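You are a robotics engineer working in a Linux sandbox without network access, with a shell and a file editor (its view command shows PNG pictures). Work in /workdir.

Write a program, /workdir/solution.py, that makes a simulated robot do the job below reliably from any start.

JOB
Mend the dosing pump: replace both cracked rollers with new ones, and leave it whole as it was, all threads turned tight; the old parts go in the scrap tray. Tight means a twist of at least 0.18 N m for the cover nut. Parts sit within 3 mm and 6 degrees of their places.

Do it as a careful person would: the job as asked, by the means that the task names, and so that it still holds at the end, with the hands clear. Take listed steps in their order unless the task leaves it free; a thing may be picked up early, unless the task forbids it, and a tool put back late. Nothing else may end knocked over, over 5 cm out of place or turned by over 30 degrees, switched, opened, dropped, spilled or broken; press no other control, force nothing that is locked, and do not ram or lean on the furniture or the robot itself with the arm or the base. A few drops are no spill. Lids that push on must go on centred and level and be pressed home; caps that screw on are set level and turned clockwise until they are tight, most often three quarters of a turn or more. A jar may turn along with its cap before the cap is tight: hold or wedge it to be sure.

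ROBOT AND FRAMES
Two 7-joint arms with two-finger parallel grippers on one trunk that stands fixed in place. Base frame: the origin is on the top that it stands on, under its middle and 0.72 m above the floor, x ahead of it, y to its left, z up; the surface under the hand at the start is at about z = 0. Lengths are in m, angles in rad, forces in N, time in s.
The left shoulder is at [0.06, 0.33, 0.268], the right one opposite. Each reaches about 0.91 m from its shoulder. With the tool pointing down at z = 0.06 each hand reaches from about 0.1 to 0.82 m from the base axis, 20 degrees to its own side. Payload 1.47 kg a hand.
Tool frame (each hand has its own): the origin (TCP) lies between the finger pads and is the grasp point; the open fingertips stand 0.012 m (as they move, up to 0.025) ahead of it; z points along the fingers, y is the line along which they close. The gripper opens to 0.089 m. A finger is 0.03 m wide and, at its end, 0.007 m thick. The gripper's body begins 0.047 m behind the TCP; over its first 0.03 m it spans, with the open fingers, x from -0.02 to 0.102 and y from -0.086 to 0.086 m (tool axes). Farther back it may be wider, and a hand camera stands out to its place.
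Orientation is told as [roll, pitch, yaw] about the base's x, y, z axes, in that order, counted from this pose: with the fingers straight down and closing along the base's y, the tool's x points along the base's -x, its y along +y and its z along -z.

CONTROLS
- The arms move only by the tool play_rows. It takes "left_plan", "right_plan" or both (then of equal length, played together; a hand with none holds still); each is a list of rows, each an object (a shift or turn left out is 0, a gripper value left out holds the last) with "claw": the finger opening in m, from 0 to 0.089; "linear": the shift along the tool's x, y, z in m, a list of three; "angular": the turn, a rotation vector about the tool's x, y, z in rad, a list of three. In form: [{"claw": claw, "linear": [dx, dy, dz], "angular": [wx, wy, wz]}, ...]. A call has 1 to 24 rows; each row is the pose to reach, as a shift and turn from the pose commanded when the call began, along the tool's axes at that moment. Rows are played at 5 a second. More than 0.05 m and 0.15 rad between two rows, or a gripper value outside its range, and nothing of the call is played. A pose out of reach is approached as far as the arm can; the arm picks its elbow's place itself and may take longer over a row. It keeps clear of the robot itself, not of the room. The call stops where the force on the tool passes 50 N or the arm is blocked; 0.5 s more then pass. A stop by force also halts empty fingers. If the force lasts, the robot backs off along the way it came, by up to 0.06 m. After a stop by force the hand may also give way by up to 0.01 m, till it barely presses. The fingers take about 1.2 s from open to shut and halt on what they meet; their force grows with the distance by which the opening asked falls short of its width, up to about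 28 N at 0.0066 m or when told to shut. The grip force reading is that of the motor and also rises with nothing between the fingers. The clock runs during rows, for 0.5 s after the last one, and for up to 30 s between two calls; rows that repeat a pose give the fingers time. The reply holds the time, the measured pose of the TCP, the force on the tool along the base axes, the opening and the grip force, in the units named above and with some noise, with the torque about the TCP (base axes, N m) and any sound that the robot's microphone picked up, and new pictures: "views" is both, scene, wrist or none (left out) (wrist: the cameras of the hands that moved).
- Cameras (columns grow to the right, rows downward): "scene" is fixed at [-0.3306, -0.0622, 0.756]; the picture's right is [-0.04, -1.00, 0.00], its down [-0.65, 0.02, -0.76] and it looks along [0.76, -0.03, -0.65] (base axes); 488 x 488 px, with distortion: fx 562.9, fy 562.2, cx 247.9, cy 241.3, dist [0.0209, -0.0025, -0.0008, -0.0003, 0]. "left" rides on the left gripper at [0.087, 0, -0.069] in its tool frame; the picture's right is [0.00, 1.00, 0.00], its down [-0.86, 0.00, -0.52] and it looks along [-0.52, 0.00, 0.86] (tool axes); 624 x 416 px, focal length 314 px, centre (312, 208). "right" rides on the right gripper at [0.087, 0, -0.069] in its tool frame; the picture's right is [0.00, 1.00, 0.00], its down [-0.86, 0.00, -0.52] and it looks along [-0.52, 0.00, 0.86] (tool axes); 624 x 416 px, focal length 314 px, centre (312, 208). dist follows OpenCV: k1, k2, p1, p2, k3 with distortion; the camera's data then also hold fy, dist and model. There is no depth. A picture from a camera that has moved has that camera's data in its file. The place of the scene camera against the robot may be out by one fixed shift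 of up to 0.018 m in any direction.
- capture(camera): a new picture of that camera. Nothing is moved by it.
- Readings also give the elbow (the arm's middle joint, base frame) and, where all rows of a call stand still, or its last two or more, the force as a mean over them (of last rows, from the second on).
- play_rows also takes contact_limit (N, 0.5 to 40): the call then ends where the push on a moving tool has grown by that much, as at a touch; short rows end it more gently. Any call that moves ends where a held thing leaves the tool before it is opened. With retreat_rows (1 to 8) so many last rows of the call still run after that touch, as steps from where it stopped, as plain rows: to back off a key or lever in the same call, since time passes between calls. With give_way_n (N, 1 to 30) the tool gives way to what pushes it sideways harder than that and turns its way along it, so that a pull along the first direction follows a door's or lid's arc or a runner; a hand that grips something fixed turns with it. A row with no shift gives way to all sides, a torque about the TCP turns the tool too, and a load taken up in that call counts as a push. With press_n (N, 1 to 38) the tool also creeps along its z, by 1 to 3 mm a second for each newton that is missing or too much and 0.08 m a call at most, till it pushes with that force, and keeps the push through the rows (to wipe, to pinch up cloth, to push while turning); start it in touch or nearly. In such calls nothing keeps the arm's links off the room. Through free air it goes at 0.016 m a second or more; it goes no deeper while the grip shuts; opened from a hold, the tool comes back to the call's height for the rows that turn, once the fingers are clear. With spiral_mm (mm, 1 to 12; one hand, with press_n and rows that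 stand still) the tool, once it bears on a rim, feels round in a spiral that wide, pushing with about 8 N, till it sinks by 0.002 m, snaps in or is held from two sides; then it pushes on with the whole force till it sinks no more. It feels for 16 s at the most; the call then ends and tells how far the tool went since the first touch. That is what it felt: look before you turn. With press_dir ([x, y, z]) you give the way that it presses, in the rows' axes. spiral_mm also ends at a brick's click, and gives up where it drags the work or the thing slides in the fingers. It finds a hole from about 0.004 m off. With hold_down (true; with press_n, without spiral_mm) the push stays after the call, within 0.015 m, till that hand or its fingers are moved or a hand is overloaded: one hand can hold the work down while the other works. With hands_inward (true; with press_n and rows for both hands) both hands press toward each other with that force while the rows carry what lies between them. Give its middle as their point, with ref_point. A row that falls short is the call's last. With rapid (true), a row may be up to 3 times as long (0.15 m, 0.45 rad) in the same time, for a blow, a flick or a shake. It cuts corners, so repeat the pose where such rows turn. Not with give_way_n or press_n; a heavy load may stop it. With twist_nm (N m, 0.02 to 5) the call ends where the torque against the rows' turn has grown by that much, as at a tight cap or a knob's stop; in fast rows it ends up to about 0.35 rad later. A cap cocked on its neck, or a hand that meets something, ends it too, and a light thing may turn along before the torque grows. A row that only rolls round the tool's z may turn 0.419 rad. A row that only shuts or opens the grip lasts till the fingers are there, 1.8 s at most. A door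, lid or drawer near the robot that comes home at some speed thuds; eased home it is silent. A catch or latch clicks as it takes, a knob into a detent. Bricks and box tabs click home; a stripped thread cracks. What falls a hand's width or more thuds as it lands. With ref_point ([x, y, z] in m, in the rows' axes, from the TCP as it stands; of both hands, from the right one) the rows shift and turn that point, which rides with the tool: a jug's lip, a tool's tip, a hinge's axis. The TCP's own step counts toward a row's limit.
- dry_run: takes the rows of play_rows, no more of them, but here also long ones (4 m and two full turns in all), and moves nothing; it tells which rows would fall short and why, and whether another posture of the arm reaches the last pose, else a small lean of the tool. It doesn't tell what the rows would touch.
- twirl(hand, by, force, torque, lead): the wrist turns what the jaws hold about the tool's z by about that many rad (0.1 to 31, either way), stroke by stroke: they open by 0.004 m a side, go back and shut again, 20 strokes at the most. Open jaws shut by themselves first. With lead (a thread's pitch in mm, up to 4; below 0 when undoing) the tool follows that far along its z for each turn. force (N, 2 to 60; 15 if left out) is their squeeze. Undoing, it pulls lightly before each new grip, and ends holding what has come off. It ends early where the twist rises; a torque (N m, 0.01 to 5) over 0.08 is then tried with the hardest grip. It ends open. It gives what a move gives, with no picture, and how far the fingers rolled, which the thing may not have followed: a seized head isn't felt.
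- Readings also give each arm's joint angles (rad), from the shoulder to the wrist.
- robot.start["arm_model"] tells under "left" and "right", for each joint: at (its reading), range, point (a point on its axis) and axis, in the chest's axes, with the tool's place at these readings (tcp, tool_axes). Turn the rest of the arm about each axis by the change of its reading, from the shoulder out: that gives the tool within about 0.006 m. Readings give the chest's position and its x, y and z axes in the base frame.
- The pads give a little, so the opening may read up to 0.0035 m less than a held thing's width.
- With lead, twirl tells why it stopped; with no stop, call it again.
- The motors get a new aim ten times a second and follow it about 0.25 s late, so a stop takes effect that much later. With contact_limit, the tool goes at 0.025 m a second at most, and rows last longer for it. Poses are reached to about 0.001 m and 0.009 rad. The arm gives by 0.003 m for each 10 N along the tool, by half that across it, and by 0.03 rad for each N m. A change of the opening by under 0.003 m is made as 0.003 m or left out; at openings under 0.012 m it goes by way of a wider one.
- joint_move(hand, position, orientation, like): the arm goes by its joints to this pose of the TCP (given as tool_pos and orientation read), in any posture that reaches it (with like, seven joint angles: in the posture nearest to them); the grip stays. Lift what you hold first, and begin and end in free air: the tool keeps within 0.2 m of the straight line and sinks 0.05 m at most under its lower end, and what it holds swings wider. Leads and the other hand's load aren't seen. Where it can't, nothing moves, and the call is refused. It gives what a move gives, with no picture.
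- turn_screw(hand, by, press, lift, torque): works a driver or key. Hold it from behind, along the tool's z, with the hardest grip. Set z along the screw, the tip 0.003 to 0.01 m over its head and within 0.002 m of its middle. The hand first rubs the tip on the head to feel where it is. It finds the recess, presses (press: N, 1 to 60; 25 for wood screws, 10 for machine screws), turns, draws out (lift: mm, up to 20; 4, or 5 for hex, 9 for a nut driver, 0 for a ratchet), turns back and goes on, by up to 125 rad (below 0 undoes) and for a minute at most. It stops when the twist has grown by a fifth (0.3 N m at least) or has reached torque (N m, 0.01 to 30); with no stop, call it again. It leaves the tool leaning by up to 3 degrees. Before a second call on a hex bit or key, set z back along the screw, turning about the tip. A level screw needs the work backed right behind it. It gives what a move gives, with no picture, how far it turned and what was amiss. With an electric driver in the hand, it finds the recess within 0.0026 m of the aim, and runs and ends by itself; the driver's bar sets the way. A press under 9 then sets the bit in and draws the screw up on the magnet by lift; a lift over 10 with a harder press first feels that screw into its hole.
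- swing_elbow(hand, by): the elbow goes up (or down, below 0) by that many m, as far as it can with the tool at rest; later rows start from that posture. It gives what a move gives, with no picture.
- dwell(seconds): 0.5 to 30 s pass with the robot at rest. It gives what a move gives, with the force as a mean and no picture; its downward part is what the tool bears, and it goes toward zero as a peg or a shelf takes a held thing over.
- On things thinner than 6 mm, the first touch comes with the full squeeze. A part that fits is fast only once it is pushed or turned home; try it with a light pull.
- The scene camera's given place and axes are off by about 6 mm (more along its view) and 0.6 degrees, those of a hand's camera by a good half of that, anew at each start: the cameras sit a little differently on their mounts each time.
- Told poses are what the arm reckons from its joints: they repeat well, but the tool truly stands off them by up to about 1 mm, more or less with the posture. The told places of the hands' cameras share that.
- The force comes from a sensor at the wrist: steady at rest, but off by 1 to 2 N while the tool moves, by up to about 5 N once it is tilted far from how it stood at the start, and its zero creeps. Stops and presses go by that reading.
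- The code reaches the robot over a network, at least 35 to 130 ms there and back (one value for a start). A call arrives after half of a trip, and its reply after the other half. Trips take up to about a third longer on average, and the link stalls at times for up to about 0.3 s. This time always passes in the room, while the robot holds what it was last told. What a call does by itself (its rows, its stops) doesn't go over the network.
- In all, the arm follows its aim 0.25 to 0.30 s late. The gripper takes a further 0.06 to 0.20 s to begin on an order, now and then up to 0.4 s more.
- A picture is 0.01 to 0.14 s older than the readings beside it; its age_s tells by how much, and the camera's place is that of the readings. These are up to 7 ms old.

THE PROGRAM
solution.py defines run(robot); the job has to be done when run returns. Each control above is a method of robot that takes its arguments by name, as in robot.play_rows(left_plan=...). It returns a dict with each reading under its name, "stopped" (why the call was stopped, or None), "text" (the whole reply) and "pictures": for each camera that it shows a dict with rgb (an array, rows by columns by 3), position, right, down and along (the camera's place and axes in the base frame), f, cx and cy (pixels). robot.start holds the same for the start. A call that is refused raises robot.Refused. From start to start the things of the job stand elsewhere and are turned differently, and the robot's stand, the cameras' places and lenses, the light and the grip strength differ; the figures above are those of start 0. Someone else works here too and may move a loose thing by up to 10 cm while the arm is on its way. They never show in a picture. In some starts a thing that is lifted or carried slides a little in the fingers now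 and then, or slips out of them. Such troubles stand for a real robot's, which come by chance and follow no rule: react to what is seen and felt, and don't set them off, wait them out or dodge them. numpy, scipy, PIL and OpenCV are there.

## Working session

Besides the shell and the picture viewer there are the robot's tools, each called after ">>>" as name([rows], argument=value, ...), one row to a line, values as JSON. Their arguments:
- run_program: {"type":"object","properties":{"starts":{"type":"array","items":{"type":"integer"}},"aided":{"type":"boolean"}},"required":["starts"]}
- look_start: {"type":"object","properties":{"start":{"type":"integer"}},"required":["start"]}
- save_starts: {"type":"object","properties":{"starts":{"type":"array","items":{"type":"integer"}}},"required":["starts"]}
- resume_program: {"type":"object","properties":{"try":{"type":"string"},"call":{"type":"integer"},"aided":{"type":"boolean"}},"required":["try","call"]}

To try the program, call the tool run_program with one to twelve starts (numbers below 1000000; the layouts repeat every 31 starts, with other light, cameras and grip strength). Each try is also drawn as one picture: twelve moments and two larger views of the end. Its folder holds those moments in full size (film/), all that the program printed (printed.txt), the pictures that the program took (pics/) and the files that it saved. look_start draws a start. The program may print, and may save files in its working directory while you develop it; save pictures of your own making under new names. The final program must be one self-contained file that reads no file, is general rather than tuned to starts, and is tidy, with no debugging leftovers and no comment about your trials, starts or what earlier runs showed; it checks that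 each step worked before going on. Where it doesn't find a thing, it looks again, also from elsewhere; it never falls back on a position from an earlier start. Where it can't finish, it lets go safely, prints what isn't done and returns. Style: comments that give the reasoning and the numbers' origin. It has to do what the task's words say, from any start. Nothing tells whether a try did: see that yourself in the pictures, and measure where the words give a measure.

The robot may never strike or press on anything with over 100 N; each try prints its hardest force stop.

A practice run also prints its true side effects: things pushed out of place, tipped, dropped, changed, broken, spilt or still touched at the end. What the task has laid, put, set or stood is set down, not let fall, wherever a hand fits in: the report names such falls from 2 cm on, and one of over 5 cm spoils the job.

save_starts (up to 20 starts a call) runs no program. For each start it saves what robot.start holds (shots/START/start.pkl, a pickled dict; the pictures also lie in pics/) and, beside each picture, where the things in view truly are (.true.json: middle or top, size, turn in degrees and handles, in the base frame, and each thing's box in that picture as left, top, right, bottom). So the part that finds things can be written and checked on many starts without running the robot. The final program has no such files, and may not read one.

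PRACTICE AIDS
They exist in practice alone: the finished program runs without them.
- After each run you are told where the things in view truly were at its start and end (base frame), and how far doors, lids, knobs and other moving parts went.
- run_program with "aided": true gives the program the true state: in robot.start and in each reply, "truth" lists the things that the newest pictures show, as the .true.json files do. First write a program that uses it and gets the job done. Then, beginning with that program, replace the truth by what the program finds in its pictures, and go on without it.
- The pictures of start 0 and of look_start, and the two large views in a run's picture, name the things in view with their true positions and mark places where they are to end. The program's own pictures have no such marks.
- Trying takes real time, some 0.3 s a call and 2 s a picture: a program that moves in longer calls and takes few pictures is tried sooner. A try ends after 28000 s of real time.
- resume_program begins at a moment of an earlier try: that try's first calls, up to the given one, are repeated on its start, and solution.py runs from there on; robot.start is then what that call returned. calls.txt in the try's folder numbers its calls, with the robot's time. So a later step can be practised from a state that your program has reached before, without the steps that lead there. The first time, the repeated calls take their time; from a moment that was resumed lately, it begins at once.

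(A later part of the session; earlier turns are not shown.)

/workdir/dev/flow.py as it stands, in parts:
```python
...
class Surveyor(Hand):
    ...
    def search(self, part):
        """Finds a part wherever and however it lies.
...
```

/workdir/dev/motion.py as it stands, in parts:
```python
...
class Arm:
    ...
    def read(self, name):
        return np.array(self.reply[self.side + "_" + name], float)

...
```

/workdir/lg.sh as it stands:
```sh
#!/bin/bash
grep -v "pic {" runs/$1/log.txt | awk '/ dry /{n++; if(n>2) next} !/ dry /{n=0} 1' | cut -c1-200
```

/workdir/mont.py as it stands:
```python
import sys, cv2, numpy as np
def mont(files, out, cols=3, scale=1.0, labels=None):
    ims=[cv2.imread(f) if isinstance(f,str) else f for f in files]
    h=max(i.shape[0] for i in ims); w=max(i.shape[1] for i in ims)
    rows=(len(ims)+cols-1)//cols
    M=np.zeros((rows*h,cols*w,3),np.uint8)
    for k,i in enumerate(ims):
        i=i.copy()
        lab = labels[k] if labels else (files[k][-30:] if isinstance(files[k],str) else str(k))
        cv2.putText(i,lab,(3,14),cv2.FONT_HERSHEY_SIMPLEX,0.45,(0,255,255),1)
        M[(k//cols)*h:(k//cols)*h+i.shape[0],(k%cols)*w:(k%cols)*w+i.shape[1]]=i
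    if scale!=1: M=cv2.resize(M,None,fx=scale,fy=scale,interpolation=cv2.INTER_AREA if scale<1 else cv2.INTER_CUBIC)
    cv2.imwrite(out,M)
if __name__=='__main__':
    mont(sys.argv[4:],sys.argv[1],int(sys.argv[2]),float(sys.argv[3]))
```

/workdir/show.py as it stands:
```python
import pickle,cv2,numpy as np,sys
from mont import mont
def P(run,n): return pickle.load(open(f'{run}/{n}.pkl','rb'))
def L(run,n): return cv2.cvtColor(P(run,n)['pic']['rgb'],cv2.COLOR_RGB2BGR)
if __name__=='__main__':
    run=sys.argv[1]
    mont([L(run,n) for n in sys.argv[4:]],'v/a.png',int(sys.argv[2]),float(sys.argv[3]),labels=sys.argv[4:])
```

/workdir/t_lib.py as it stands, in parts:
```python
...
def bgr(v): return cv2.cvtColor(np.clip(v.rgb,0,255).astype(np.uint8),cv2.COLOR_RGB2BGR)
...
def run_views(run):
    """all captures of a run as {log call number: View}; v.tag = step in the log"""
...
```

```bash
cd /workdir; ./lg.sh 056_start398 | sed -n '/pick_up new roller/,/put_in rotor bar/p' | grep -v "ranked\|swing_elbow {" | cut -c1-200 | head -90
```

```text
[182 368s] pick_up new roller
[182 368s]  FAIL pick_up there is no room for the left hand
[182 368s] make_room new roller
[182 368s] pick_up cover
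[184 378s]   approach -> ([238.0, 82.0, 89.0], -180, 0.0, 0.0, 'room', [40.0, 40.0, 40.0], 'q', [0.7, -0.4, 0.3, 2.7, 0.2, 0.8, 0.8])
[185 378s]   recognise -> (True, [240.3, 82.1, 77.0], 'err [0.3, -0.9, 0.0] tilt 0 dyaw 0')
[187 382s]   lower -> (-0.0, 'F', [0.0, 0.1, -0.1])
[188 382s]   seen shows [-0.3, -0.1, 0.0] 0.98 err [0.3, -0.9, 0.0] tilt 0 dyaw 0
[189 383s]   close_on -> ([0.4, 0.0, 12.1], 'err [0.3, -0.9, 0.0] tilt 0 dyaw 0', 0.0121)
[190 384s] lay_aside cover
[190 384s]   free_spots -> [([325.0, 435.0], 90), ([325.0, 435.0], 0), ([325.0, 435.0], 45)]
[193 390s]   approach -> ([325.0, 435.0, 86.0], -90, 0.0, 0.0, 'room', [40.0, 40.0, 40.0], 'q', [-0.2, -0.5, -0.2, 2.8, -0.1, 0.8, 1.3])
[194 392s]    play_rows {'contact_limit': 3} stopped in row 7 (left hand): the force on the tool changed by as much as w [] p [324.9, 434.6, 86.4] F [0.2, 0.2, -1.7] w 0.0121
[194 392s]   lower -> (16.0, 'F', [0.2, 0.2, -1.7])
[196 395s] pick_up new roller
[200 407s]   approach -> ([225.0, -6.0, 40.0], 140, 0.0, 0.0, 'room', [16.0, 40.0, 40.0], 'q', [0.8, -0.1, 0.3, 2.6, 0.0, 0.6, 0.4])
[201 407s]   recognise -> (True, [226.8, -4.7, 27.0], 'err [0.8, -1.7, -0.0] tilt 0 dyaw -75')
[203 410s]   lower -> (-0.4, 'F', [0.0, 0.1, 0.1])
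[204 410s]   seen shows [-0.6, 0.1, 0.0] 0.84 err [0.8, -1.7, -0.0] tilt 0 dyaw -75
[205 411s]   close_on -> ([0.3, 0.0, 12.0], 'err [0.8, -1.7, -0.0] tilt 0 dyaw -75', 0.018)
[206 413s] put_in new roller
[208 416s]   approach -> ([272.0, -130.0, 89.0], 90, 0.0, 0.0, 'room', [-6.0, 40.0, 40.0], 'q', [0.9, 0.2, 0.3, 2.0, -0.1, 0.9, -0.4])
[209 416s]   seen check_grip [-0.0, 0.3, 0.0] 0.96 err [0.0, -2.2, 0.4] tilt 0 dyaw -25
[210 419s]    play_rows {'contact_limit': 4} stopped in row 9 (left hand): the force on the tool changed by as much as w [] p [272.1, -130.6, 89.3] F [0.1, 0.2, 0.7] w 0.018
[210 419s]   lower -> (2.3, 'F', [0.1, 0.2, 0.7])
[213 422s]   seen shows [0.1, -0.2, 0.0] 0.76 err [-0.1, -1.7, 0.0] tilt 0 dyaw -24
[213 422s] pick_up new roller
[217 432s]   approach -> ([154.0, 100.0, 40.0], 110, 0.0, 0.0, 'room', [31.0, 40.0, 40.0], 'q', [1.0, -0.6, 0.3, 3.0, 0.2, 0.7, -0.2])
[218 432s]   seen recognise [1.3, -0.4, 0.0] 0.74 err [-1.9, -3.0, 0.0] tilt 10 dyaw -79
[218 432s]   recognise -> (True, [155.4, 99.7, 27.0], 'err [-0.6, -3.3, 0.0] tilt 10 dyaw -79')
[220 435s]   lower -> (0.3, 'F', [0.1, 0.5, 0.2])
[221 435s]   seen shows [-0.5, -0.1, 0.0] 0.58 err [-0.6, -3.3, 0.0] tilt 10 dyaw -79
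[222 437s]   close_on -> ([-0.2, -0.0, 12.9], 'err [-0.6, -3.3, 0.0] tilt 10 dyaw -79', 0.018)
[223 438s] lay_aside new roller
[223 438s]   free_spots -> [([390.0, -150.0], 0), ([315.0, -20.0], 0), ([195.0, -20.0], 0)]
[226 446s]   approach -> ([195.0, -20.0, 37.0], 100, 0.0, 0.0, 'room', [26.0, 40.0, 40.0], 'q', [0.9, 0.0, 0.3, 2.6, -0.0, 0.6, -0.2])
[227 448s]    play_rows {'contact_limit': 3} stopped in row 6 (left hand): the force on the tool changed by as much as w [] p [195.5, -20.2, 42.9] F [0.4, 1.0, 1.5] w 0.018
[228 449s]    play_rows {'contact_limit': 5} stopped in row 2 (left hand): the force on the tool changed by as much as w [] p [195.5, -20.4, 42.9] F [0.3, 0.6, 0.9] w 0.018
[228 449s]   lower -> (22.0, 'F', [0.3, 0.6, 0.9])
[230 452s] pick_up new roller
[234 459s]   approach -> ([196.0, -20.0, 40.0], 110, 0.0, 0.0, 'room', [15.0, 40.0, 40.0], 'q', [0.9, -0.1, 0.3, 2.6, 0.0, 0.6, -0.1])
[235 459s]   recognise -> (True, [195.3, -19.2, 27.0], 'err [0.3, -1.2, -0.0] tilt 0 dyaw -77')
[237 462s]   lower -> (0.2, 'F', [0.6, 0.6, 0.4])
[238 462s]   seen shows [-0.1, -0.1, 0.0] 0.92 err [0.3, -1.2, -0.0] tilt 0 dyaw -77
[239 464s]   close_on -> ([0.4, 0.0, 12.5], 'err [0.3, -1.2, -0.0] tilt 0 dyaw -77', 0.0176)
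[240 465s] put_in new roller
[242 468s]   approach -> ([272.0, -171.0, 90.0], 90, 0.0, 0.0, 'room', [-5.0, 40.0, 40.0], 'q', [0.9, 0.4, 0.4, 1.9, -0.2, 0.9, -0.3])
[243 468s]   seen check_grip [0.2, 0.6, 0.0] 0.87 err [0.1, -1.7, 0.8] tilt 0 dyaw -58
[244 471s]   lower -> (2.2, 'F', [0.3, 0.9, 3.7])
[247 474s]   seen shows [0.6, -0.1, 0.0] 0.94 err [-0.1, -1.7, 0.0] tilt 0 dyaw -48
[247 474s] pick_up rotor bar
[251 481s]   approach -> ([384.0, 120.0, 30.0], 150, 0.0, 0.0, 'room', [24.0, 40.0, 40.0], 'q', [0.5, 0.0, 0.1, 2.5, 0.0, 0.6, 0.0])
[252 481s]   recognise -> (True, [384.7, 119.0, 13.0], 'err [0.7, -1.0, 0.0] tilt 0 dyaw -0')
[254 484s]   lower -> (-0.0, 'F', [0.5, 0.6, 0.1])
[255 484s]   seen shows [-0.1, 0.0, 0.0] 1.0 err [0.7, -1.0, 0.0] tilt 0 dyaw -0
[256 486s]   close_on -> ([-0.0, 0.0, 16.5], 'err [0.7, -1.0, 0.0] tilt 0 dyaw -0', 0.02)
[257 487s] put_in rotor bar
```

```bash
cd /workdir; ./lg.sh 056_start398 | sed -n '/put_in rotor cap/,$p' | grep -v "ranked\|swing_elbow {" | cut -c1-200 | head -70;  ./lg.sh 056_start398 | grep -B6 -A10 "stopped on its way" | cut -c1-200 | head -30
```

```text
[274 511s] put_in rotor cap
[276 514s]   approach -> ([272.0, -151.0, 116.0], 90, 0.0, 0.0, 'room', [4.0, 40.0, 40.0], 'q', [0.8, 0.3, 0.4, 2.0, -0.2, 0.9, -0.3])
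[277 514s]   seen check_grip [-0.4, 0.7, 0.0] 0.85 err [0.7, -1.6, -0.2] tilt 1 dyaw 60
[278 516s]    play_rows {'contact_limit': 4} stopped in row 5 (left hand): the force on the tool changed by as much as w [] p [272.3, -151.1, 116.5] F [0.4, 0.5, 1.5] w 0.018
[278 516s]   lower -> (2.8, 'F', [0.4, 0.5, 1.5])
[279 519s]    play_rows {'press_n': 12} None ['heard: snap'] p [271.8, -151.4, 115.4] F [-1.8, 5.5, 11.8] w 0.018
[282 521s]   seen shows [0.4, -0.3, 0.0] 1.0 err [-0.1, -1.2, 0.0] tilt 0 dyaw -50
[282 521s] pick_up cover
[285 528s]   approach -> ([325.0, 435.0, 86.0], -90, 0.0, 0.0, 'room', [40.0, 40.0, 40.0], 'q', [-0.3, -0.5, -0.1, 2.8, -0.1, 0.8, 1.2])
[286 528s]   recognise -> (True, [325.3, 434.0, 74.0], 'err [0.3, 0.0, 0.0] tilt 0 dyaw -0')
[288 531s]   lower -> (-1.4, 'F', [0.5, 0.1, -0.1])
[289 531s]   seen shows [-0.2, -0.5, 0.0] 0.96 err [0.3, 0.0, 0.0] tilt 0 dyaw -0
[290 533s]   close_on -> ([-0.1, -0.0, 10.7], 'err [0.3, 0.0, 0.0] tilt 0 dyaw -0', 0.0121)
[291 534s] put_in cover
[293 537s]    play_rows {} stopped in row 12 (left hand): the held thing left the tool; the commanded pose is now the measured one ['heard: thud'] p [300.2, 202.0, 232.7] F [0.5, 0.2, -0.3] w 0.0
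[293 537s]  FAIL put_in the cover slipped out of the fingers
Trying again: the cover slipped out of the fingers
[293 537s] search cover
[297 547s]   approach -> ([390.0, 202.0, 300.0], 0, 0.45, 0.0, 'room', [40.0, 40.0, 40.0], 'q', [1.7, -0.2, -1.3, 1.9, -0.0, 1.7, -2.7])
[298 547s]   suspects -> [([393.0, 219.0, 67.0], (1.46))]
[299 549s]    swing_elbow [1.518, -0.159, -1.161, 1.881, 0.026, 1.744, -2.745]
[301 552s]   approach -> ([374.0, 203.0, 240.0], 40, 0, 0.0, 'room', [40.0, 40.0, 40.0], 'q', [1.1, -0.6, -0.6, 2.4, -0.3, 1.2, -1.8])
[304 555s]   approach -> ([406.0, 198.0, 240.0], 120, 0, 0.0, 'room', [40.0, 40.0, 40.0], 'q', [0.8, -0.4, -0.4, 2.3, -0.2, 1.1, -0.5])
[307 559s]   approach -> ([417.0, 228.0, 240.0], -160, 0, 0.0, 'room', [40.0, 40.0, 40.0], 'q', [0.6, -0.4, -0.3, 2.3, -0.1, 1.1, 0.7])
[308 559s]   examine -> (3, [391.0, 207.0, 77.0], 'tilt', 23, 'merit', (1.18), 'err [24.0, -8.7, -70.6] tilt 68 dyaw -19')
[311 568s]   approach -> ([307.0, 198.0, 300.0], 0, 0.45, 0.0, 'room', [40.0, 40.0, 40.0], 'q', [1.7, -0.8, -1.0, 2.1, -0.3, 1.8, -2.2])
[312 568s]   suspects -> [([393.0, 201.0, 67.0], (1.77)), ([399.0, 207.0, 67.0], (1.77))]
[313 570s]    swing_elbow [0.997, -0.384, -0.539, 2.143, 0.024, 1.726, -2.613]
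[315 573s]   approach -> ([262.0, -1.0, 360.0], 0, 0.45, 0.0, 'room', [40.0, 40.0, 40.0], 'q', [1.1, -0.1, -0.3, 1.8, 0.3, 1.8, -2.3])
[316 573s]   suspects -> [([388.0, 205.0, 67.0], (1.3))]
[316 573s]   search -> ('astray', [391.0, 207.3, 90.3])
[316 573s] gather cover
[319 580s]   approach -> ([399.0, 205.0, 109.0], 73, (0.01), (0.4), 'room', [40.0, 40.0, 40.0], 'q', [0.8, 0.1, -0.4, 2.1, 0.1, 1.3, -1.6])
[320 582s]   lower -> (-0.0, 'F', [0.6, 1.0, 0.1])
[323 587s]  FAIL gather the fingers closed to 0.0 mm, which is not the cover
Trying again: the fingers closed to 0.0 mm, which is not the cover
[323 587s] search cover
[326 593s]   approach -> ([390.0, 202.0, 300.0], 0, 0.45, 0.0, 'room', [40.0, 40.0, 40.0], 'q', [0.8, -0.1, -0.5, 1.9, 0.1, 1.8, -2.8])
[327 593s]   suspects -> [([347.0, 219.0, 67.0], (1.82)), ([345.0, 215.0, 67.0], (1.81))]
[329 596s]   approach -> ([323.0, 211.0, 240.0], 20, 0, 0.0, 'room', [40.0, 40.0, 40.0], 'q', [0.8, -0.7, -0.3, 2.6, -0.2, 1.2, -2.2])
[332 600s]   approach -> ([351.0, 194.0, 240.0], 100, 0, 0.0, 'room', [40.0, 40.0, 40.0], 'q', [0.5, -0.5, -0.1, 2.5, -0.0, 1.2, -0.9])
[335 604s]   approach -> ([372.0, 219.0, 240.0], -180, 0, 0.0, 'room', [40.0, 40.0, 40.0], 'q', [0.2, -0.5, 0.1, 2.5, 0.1, 1.2, 0.3])
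[336 604s]   examine -> (3, [346.0, 215.0, 84.0], 'tilt', 22, 'merit', (1.62), 'err [12.8, -6.0, -42.4] tilt 27 dyaw -13')
[336 604s]   search -> ('astray', [345.8, 215.0, 89.2])
[336 604s] gather cover
[339 611s]   approach -> ([353.0, 212.0, 108.0], -113, (-0.0), (-0.38), 'room', [40.0, 40.0, 40.0], 'q', [-0.0, -0.0, 0.4, 2.3, 0.0, 1.3, 1.5])
[340 613s]   lower -> (-0.1, 'F', [0.5, 0.4, -0.1])
[341 614s]   close_on -> ([0.0, 0.0, 11.8], 'err [15.6, -7.1, -29.3] tilt 27 dyaw -13', 0.0123)
[343 619s] lay_aside cover
[343 619s]   free_spots -> [([320.0, 75.0], 105), ([320.0, 75.0], 15), ([320.0, 75.0], 0)]
[347 628s]   approach -> ([320.0, 75.0, 86.0], 105, 0.0, 0.0, 'room', [40.0, 40.0, 40.0], 'q', [0.5, -0.2, 0.2, 2.6, 0.1, 0.7, -0.6])
[348 630s]    play_rows {'contact_limit': 3} stopped in row 6 (left hand): the force on the tool changed by as much as w [] p [320.2, 75.5, 94.4] F [0.3, 0.4, -1.4] w 0.0121
[349 631s]    play_rows {'contact_limit': 5} stopped in row 3 (left hand): the force on the tool changed by as much as w [] p [320.7, 75.2, 92.7] F [0.1, 0.6, -1.5] w 0.0121
[349 631s]   lower -> (22.4, 'F', [0.1, 0.6, -1.5])
[351 634s] pick_up cover
[354 636s]   approach -> ([321.0, 75.0, 89.0], 105, 0.0, 0.0, 'room', [40.0, 40.0, 40.0], 'q', [0.5, -0.2, 0.2, 2.6, 0.1, 0.8, -0.6])
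[355 636s]   recognise -> (True, [320.4, 73.0, 77.0], 'err [0.4, -1.0, 0.0] tilt 0 dyaw -0')
[357 640s]   lower -> (-0.2, 'F', [0.2, 0.6, 0.3])
[358 640s]   seen shows [0.1, -0.0, 0.0] 0.86 err [0.4, -1.0, 0.0] tilt 0 dyaw -0
[359 641s]   close_on -> ([0.8, 0.0, 12.0], 'err [0.4, -1.0, 0.0] tilt 0 dyaw -0', 0.0121)
[360 642s] put_in cover
[362 647s]   approach -> ([261.0, -151.0, 137.0], -180, 0.0, 0.0, 'room', [11.0, 40.0, 40.0], 'q', [0.7, 0.2, 0.6, 1.8, -0.1, 1.1, 1.3])
[363 647s]   seen check_grip [-1.1, -0.8, 0.0] 0.65 err [1.4, -0.8, -0.1] tilt 0 dyaw -75
[364 650s]    play_rows {'contact_limit': 4} stopped in row 15 (left hand): the force on the tool changed by as much as  [] p [261.4, -151.2, 152.0] F [0.6, 0.7, -1.6] w 0.0121
[365 652s]   lower -> (2.3, 'F', [2.5, 2.3, 2.6])
[368 655s]   seen shows [-0.8, -0.2, 0.0] 1.0 err [0.9, -1.2, 0.0] tilt 0 dyaw 0
The pump is mended.
[368 655s] leave
[370 657s]   approach -> ([261.0, -151.0, 300.0], -180, (-0.0), (-0.0), 'room', [40.0, 40.0, 40.0], 'q', [0.7, 0.2, 0.6, 1.6, -0.1, 1.4, 1.2])
[130 269s]   close_on -> ([0.5, 0.0, 13.9], 'err [-0.1, -1.2, 0.0] tilt 0 dyaw 0', 0.0176)
[131 270s]    play_rows {'contact_limit': 25} None ['heard: pop'] p [272.5, -150.9, 134.3] F [0.2, 0.0, 0.2] w 0.0176
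[131 270s] lay_aside rotor cap
[131 270s]   free_spots -> [([390.0, -150.0], 0), ([315.0, -20.0], 0), ([390.0, -185.0], 0)]
[131 270s]   ranked 306 of 360 2.0 s
[134 278s]    play_rows {'contact_limit': 10} stopped in row 8 (left hand): the force on the tool changed by as much as w [] p [285.5, -3.1, 86.9] F [0.2, 1.0, 3.1] w 0.0176
[134 278s]  FAIL lay_aside the left arm was stopped on its way
Trying again: the left arm was stopped on its way
[134 278s] review
[136 283s]   approach -> ([375.0, -3.0, 300.0], 0, 0.45, 0.0, 'room', [40.0, 40.0, 40.0], 'q', [1.0, 0.2, -0.4, 1.5, 0.3, 1.8, -2.5])
[137 283s]   recognise -> (True, [198.7, 53.5, 21.0], 'err [-1.3, -2.5, -1.0] tilt 0 dyaw -65')
[137 283s]   recognise -> (True, [238.1, 81.5, 77.0], 'err [-1.9, -1.5, 0.0] tilt 0 dyaw 0')
[137 283s]   recognise -> (True, [254.0, 239.1, 33.0], 'err [-1.0, -0.9, -0.0] tilt 0 dyaw -0')
[137 283s]   recognise -> (True, [224.9, -5.7, 27.0], 'err [-1.1, -2.7, 0.0] tilt 0 dyaw -75')
[137 283s]   recognise -> (True, [154.1, 100.0, 27.0], 'err [-1.9, -3.0, 0.0] tilt 10 dyaw -79')
[137 283s] lay_aside rotor cap
[137 283s]   free_spots -> [([390.0, -150.0], 0), ([390.0, -185.0], 0), ([355.0, 30.0], 0)]
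[137 283s]   ranked 284 of 360 2.2 s
```

```bash
cd /workdir; python3 - <<'E'
import glob,re,collections
for f in sorted(glob.glob('runs/0[2-5]*_start*/log.txt')):
    L=open(f).read().split('\n')
    for i,l in enumerate(L):
        if l.startswith('Trying again: the cover slipped') or l.startswith('Stopped: the cover slipped'):
            test=any('TESTDROP' in x for x in L[i-6:i])
            z=[re.search(r' p \[([^\]]*)\]',x).group(1) for x in L[i-5:i] if ' p [' in x]
            t=[re.search(r"tilt (\d+) dyaw",x) for x in L[i:i+40] if 'examine' in x or 'recognise' in x]
            t=[m.group(1) for m in t if m]
            print(f[5:17],'test' if test else 'REAL',z[-1:] ,'tilt',t[:2],'mended' if any('mended' in x for x in L) else 'FAILED')
E
```

```text
022_start109 REAL ['330.2, -380.3, 235.8'] tilt ['0', '0'] mended
023_start135 REAL ['261.8, -250.7, 182.8'] tilt ['0', '0'] FAILED
025_start159 test ['261.5, -149.5, 200.8'] tilt [] FAILED
026_start160 REAL ['312.5, -456.9, 238.9'] tilt [] FAILED
026_start162 test ['270.1, -103.4, 239.6'] tilt [] FAILED
026_start165 test ['151.1, 37.6, 190.6'] tilt [] FAILED
026_start168 test ['262.0, -149.6, 218.6'] tilt [] FAILED
031_start261 test ['262.6, -149.6, 190.2'] tilt ['0'] mended
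044_start218 REAL ['162.3, -99.7, 164.6'] tilt ['0'] FAILED
044_start304 test ['301.9, -26.8, 233.6'] tilt ['8'] mended
044_start306 test ['279.5, -62.3, 234.0'] tilt ['7'] mended
045_start256 test ['296.5, 161.6, 230.9'] tilt [] FAILED
045_start310 test ['145.1, -150.9, 230.7'] tilt ['0'] mended
045_start311 test ['162.3, -99.8, 219.2'] tilt ['4'] FAILED
045_start312 test ['262.1, -149.7, 200.2'] tilt ['0'] FAILED
048_start256 test ['297.1, 162.5, 232.6'] tilt ['180'] FAILED
048_start311 test ['162.9, -100.0, 218.8'] tilt ['0'] FAILED
048_start312 test ['262.0, -150.3, 200.1'] tilt ['0'] FAILED
048_start323 test ['261.0, -149.9, 209.2'] tilt ['11', '167'] FAILED
048_start323 test ['293.4, -156.2, 235.7'] tilt ['167', '167'] FAILED
049_start336 REAL ['266.4, 89.5, 231.3'] tilt ['0', '0'] mended
052_start350 test ['363.3, -274.0, 219.4'] tilt ['10'] FAILED
052_start351 test ['150.1, 37.0, 209.3'] tilt ['0'] mended
052_start353 test ['211.9, -200.9, 219.1'] tilt ['5'] mended
052_start353 REAL ['325.1, -10.8, 113.4'] tilt ['0'] mended
052_start355 test ['211.5, -201.3, 218.3'] tilt ['0'] mended
052_start356 test ['211.7, -200.0, 219.5'] tilt ['0'] mended
052_start357 test ['362.7, -275.4, 204.1'] tilt ['0'] mended
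052_start360 REAL ['261.4, -150.1, 171.8'] tilt ['0'] mended
052_start361 test ['211.8, -149.8, 218.7'] tilt ['12'] mended
053_start363 test ['262.6, -250.0, 215.5'] tilt ['68'] FAILED
053_start366 test ['293.2, -36.6, 231.9'] tilt ['0', '0'] mended
053_start367 test ['320.5, 30.7, 232.0'] tilt ['0', '0'] mended
053_start368 test ['261.5, -149.6, 216.3'] tilt ['39'] mended
055_start393 REAL ['326.2, 440.2, 219.4'] tilt ['0', '0'] mended
056_start398 REAL ['300.2, 202.0, 232.7'] tilt ['68'] mended
```

```bash
cd /workdir; cat > t48.py <<'E'
exec(open('t_lib.py').read())
ims=[]
for run,ns in (('053_start363',(386,389,392)),('056_start398',(302,305,308))):
    pump,V=run_views(run)
    for n in ns:
        ims.append(bgr(V[n])[:330,100:524])
mont(ims,'v/a.png',3,1.0)
E
python3 t48.py
```

```text
(no output)
```

View /workdir/v/a.png

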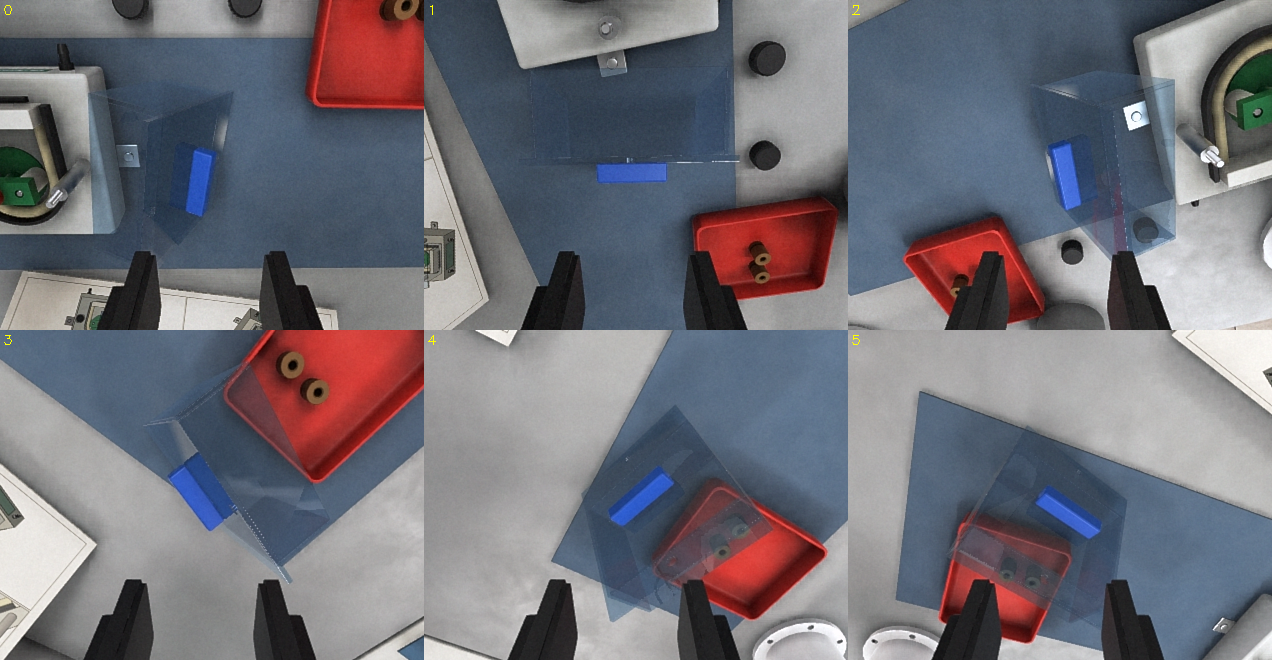

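```bash
cd /workdir; ls; wc -l dev/*.py; cat build.sh
```

```text
build.sh
cand.npy
dev
dev_016
dev_017
dev_023
dev_027
dev_028
dev_031
dev_042
dev_045
dev_049
dev_050
dev_053
dset.py
e_1.py
e_2.py
e_3.py
ed.py
geo.py
lay.py
lg.sh
mont.py
o1.txt
o2.txt
o_0.txt
o_1.txt
o_2.txt
o_3.txt
o_4.txt
o_5.txt
p1.py
p2.py
p3.py
p4.py
p46.py
p5.py
pics
pm.py
pv.py
runs
shots
show.py
solution.py
start0
t1.py
t2.py
t20.py
t21.py
t22.py
t23.py
t24.out
t24.py
t25.py
t26.py
t27.py
t28.py
t29.py
t3.py
t30.py
t31.py
t32.py
t33.py
t34.py
t35.py
t36.py
t37.py
t38.py
t39.py
t4.py
t40.py
t41.py
t42.py
t43.py
t44.py
t45.py
t46.py
t47.py
t48.py
t5.py
t6.py
t_cal.py
t_col.py
t_find.py
t_hand.py
t_lib.py
t_pump.py
tab.py
v
   120 dev/astray.py
   208 dev/bench.py
    38 dev/data.py
   138 dev/debug.py
     2 dev/drop.py
     2 dev/drop2.py
     4 dev/drop3.py
     7 dev/drop4.py
    16 dev/e1.py
    23 dev/e10.py
    22 dev/e11.py
    12 dev/e12.py
    16 dev/e13.py
    11 dev/e14.py
     8 dev/e15.py
     7 dev/e16.py
    12 dev/e17.py
    27 dev/e2.py
    46 dev/e3.py
    31 dev/e4.py
    19 dev/e5.py
    21 dev/e6.py
    13 dev/e7.py
    23 dev/e8.py
    27 dev/e9.py
  1185 dev/flow.py
    25 dev/guard.py
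    15 dev/head.py
    58 dev/lib0.py
     1 dev/lim.py
   289 dev/motion.py
    25 dev/moved.py
   122 dev/parts.py
   210 dev/vision.py
  2783 total
#!/bin/bash
# build.sh [clean] [extra.py]
cd /workdir
if [ "$1" = clean ]; then cat dev/{head,motion,vision,parts,astray,bench,flow}.py > solution.py
else cat dev/{head,motion,vision,parts,astray,bench,flow}.py $1 dev/debug.py > solution.py; fi
python3 -c "exec(open('solution.py').read())" && wc -l solution.py
```

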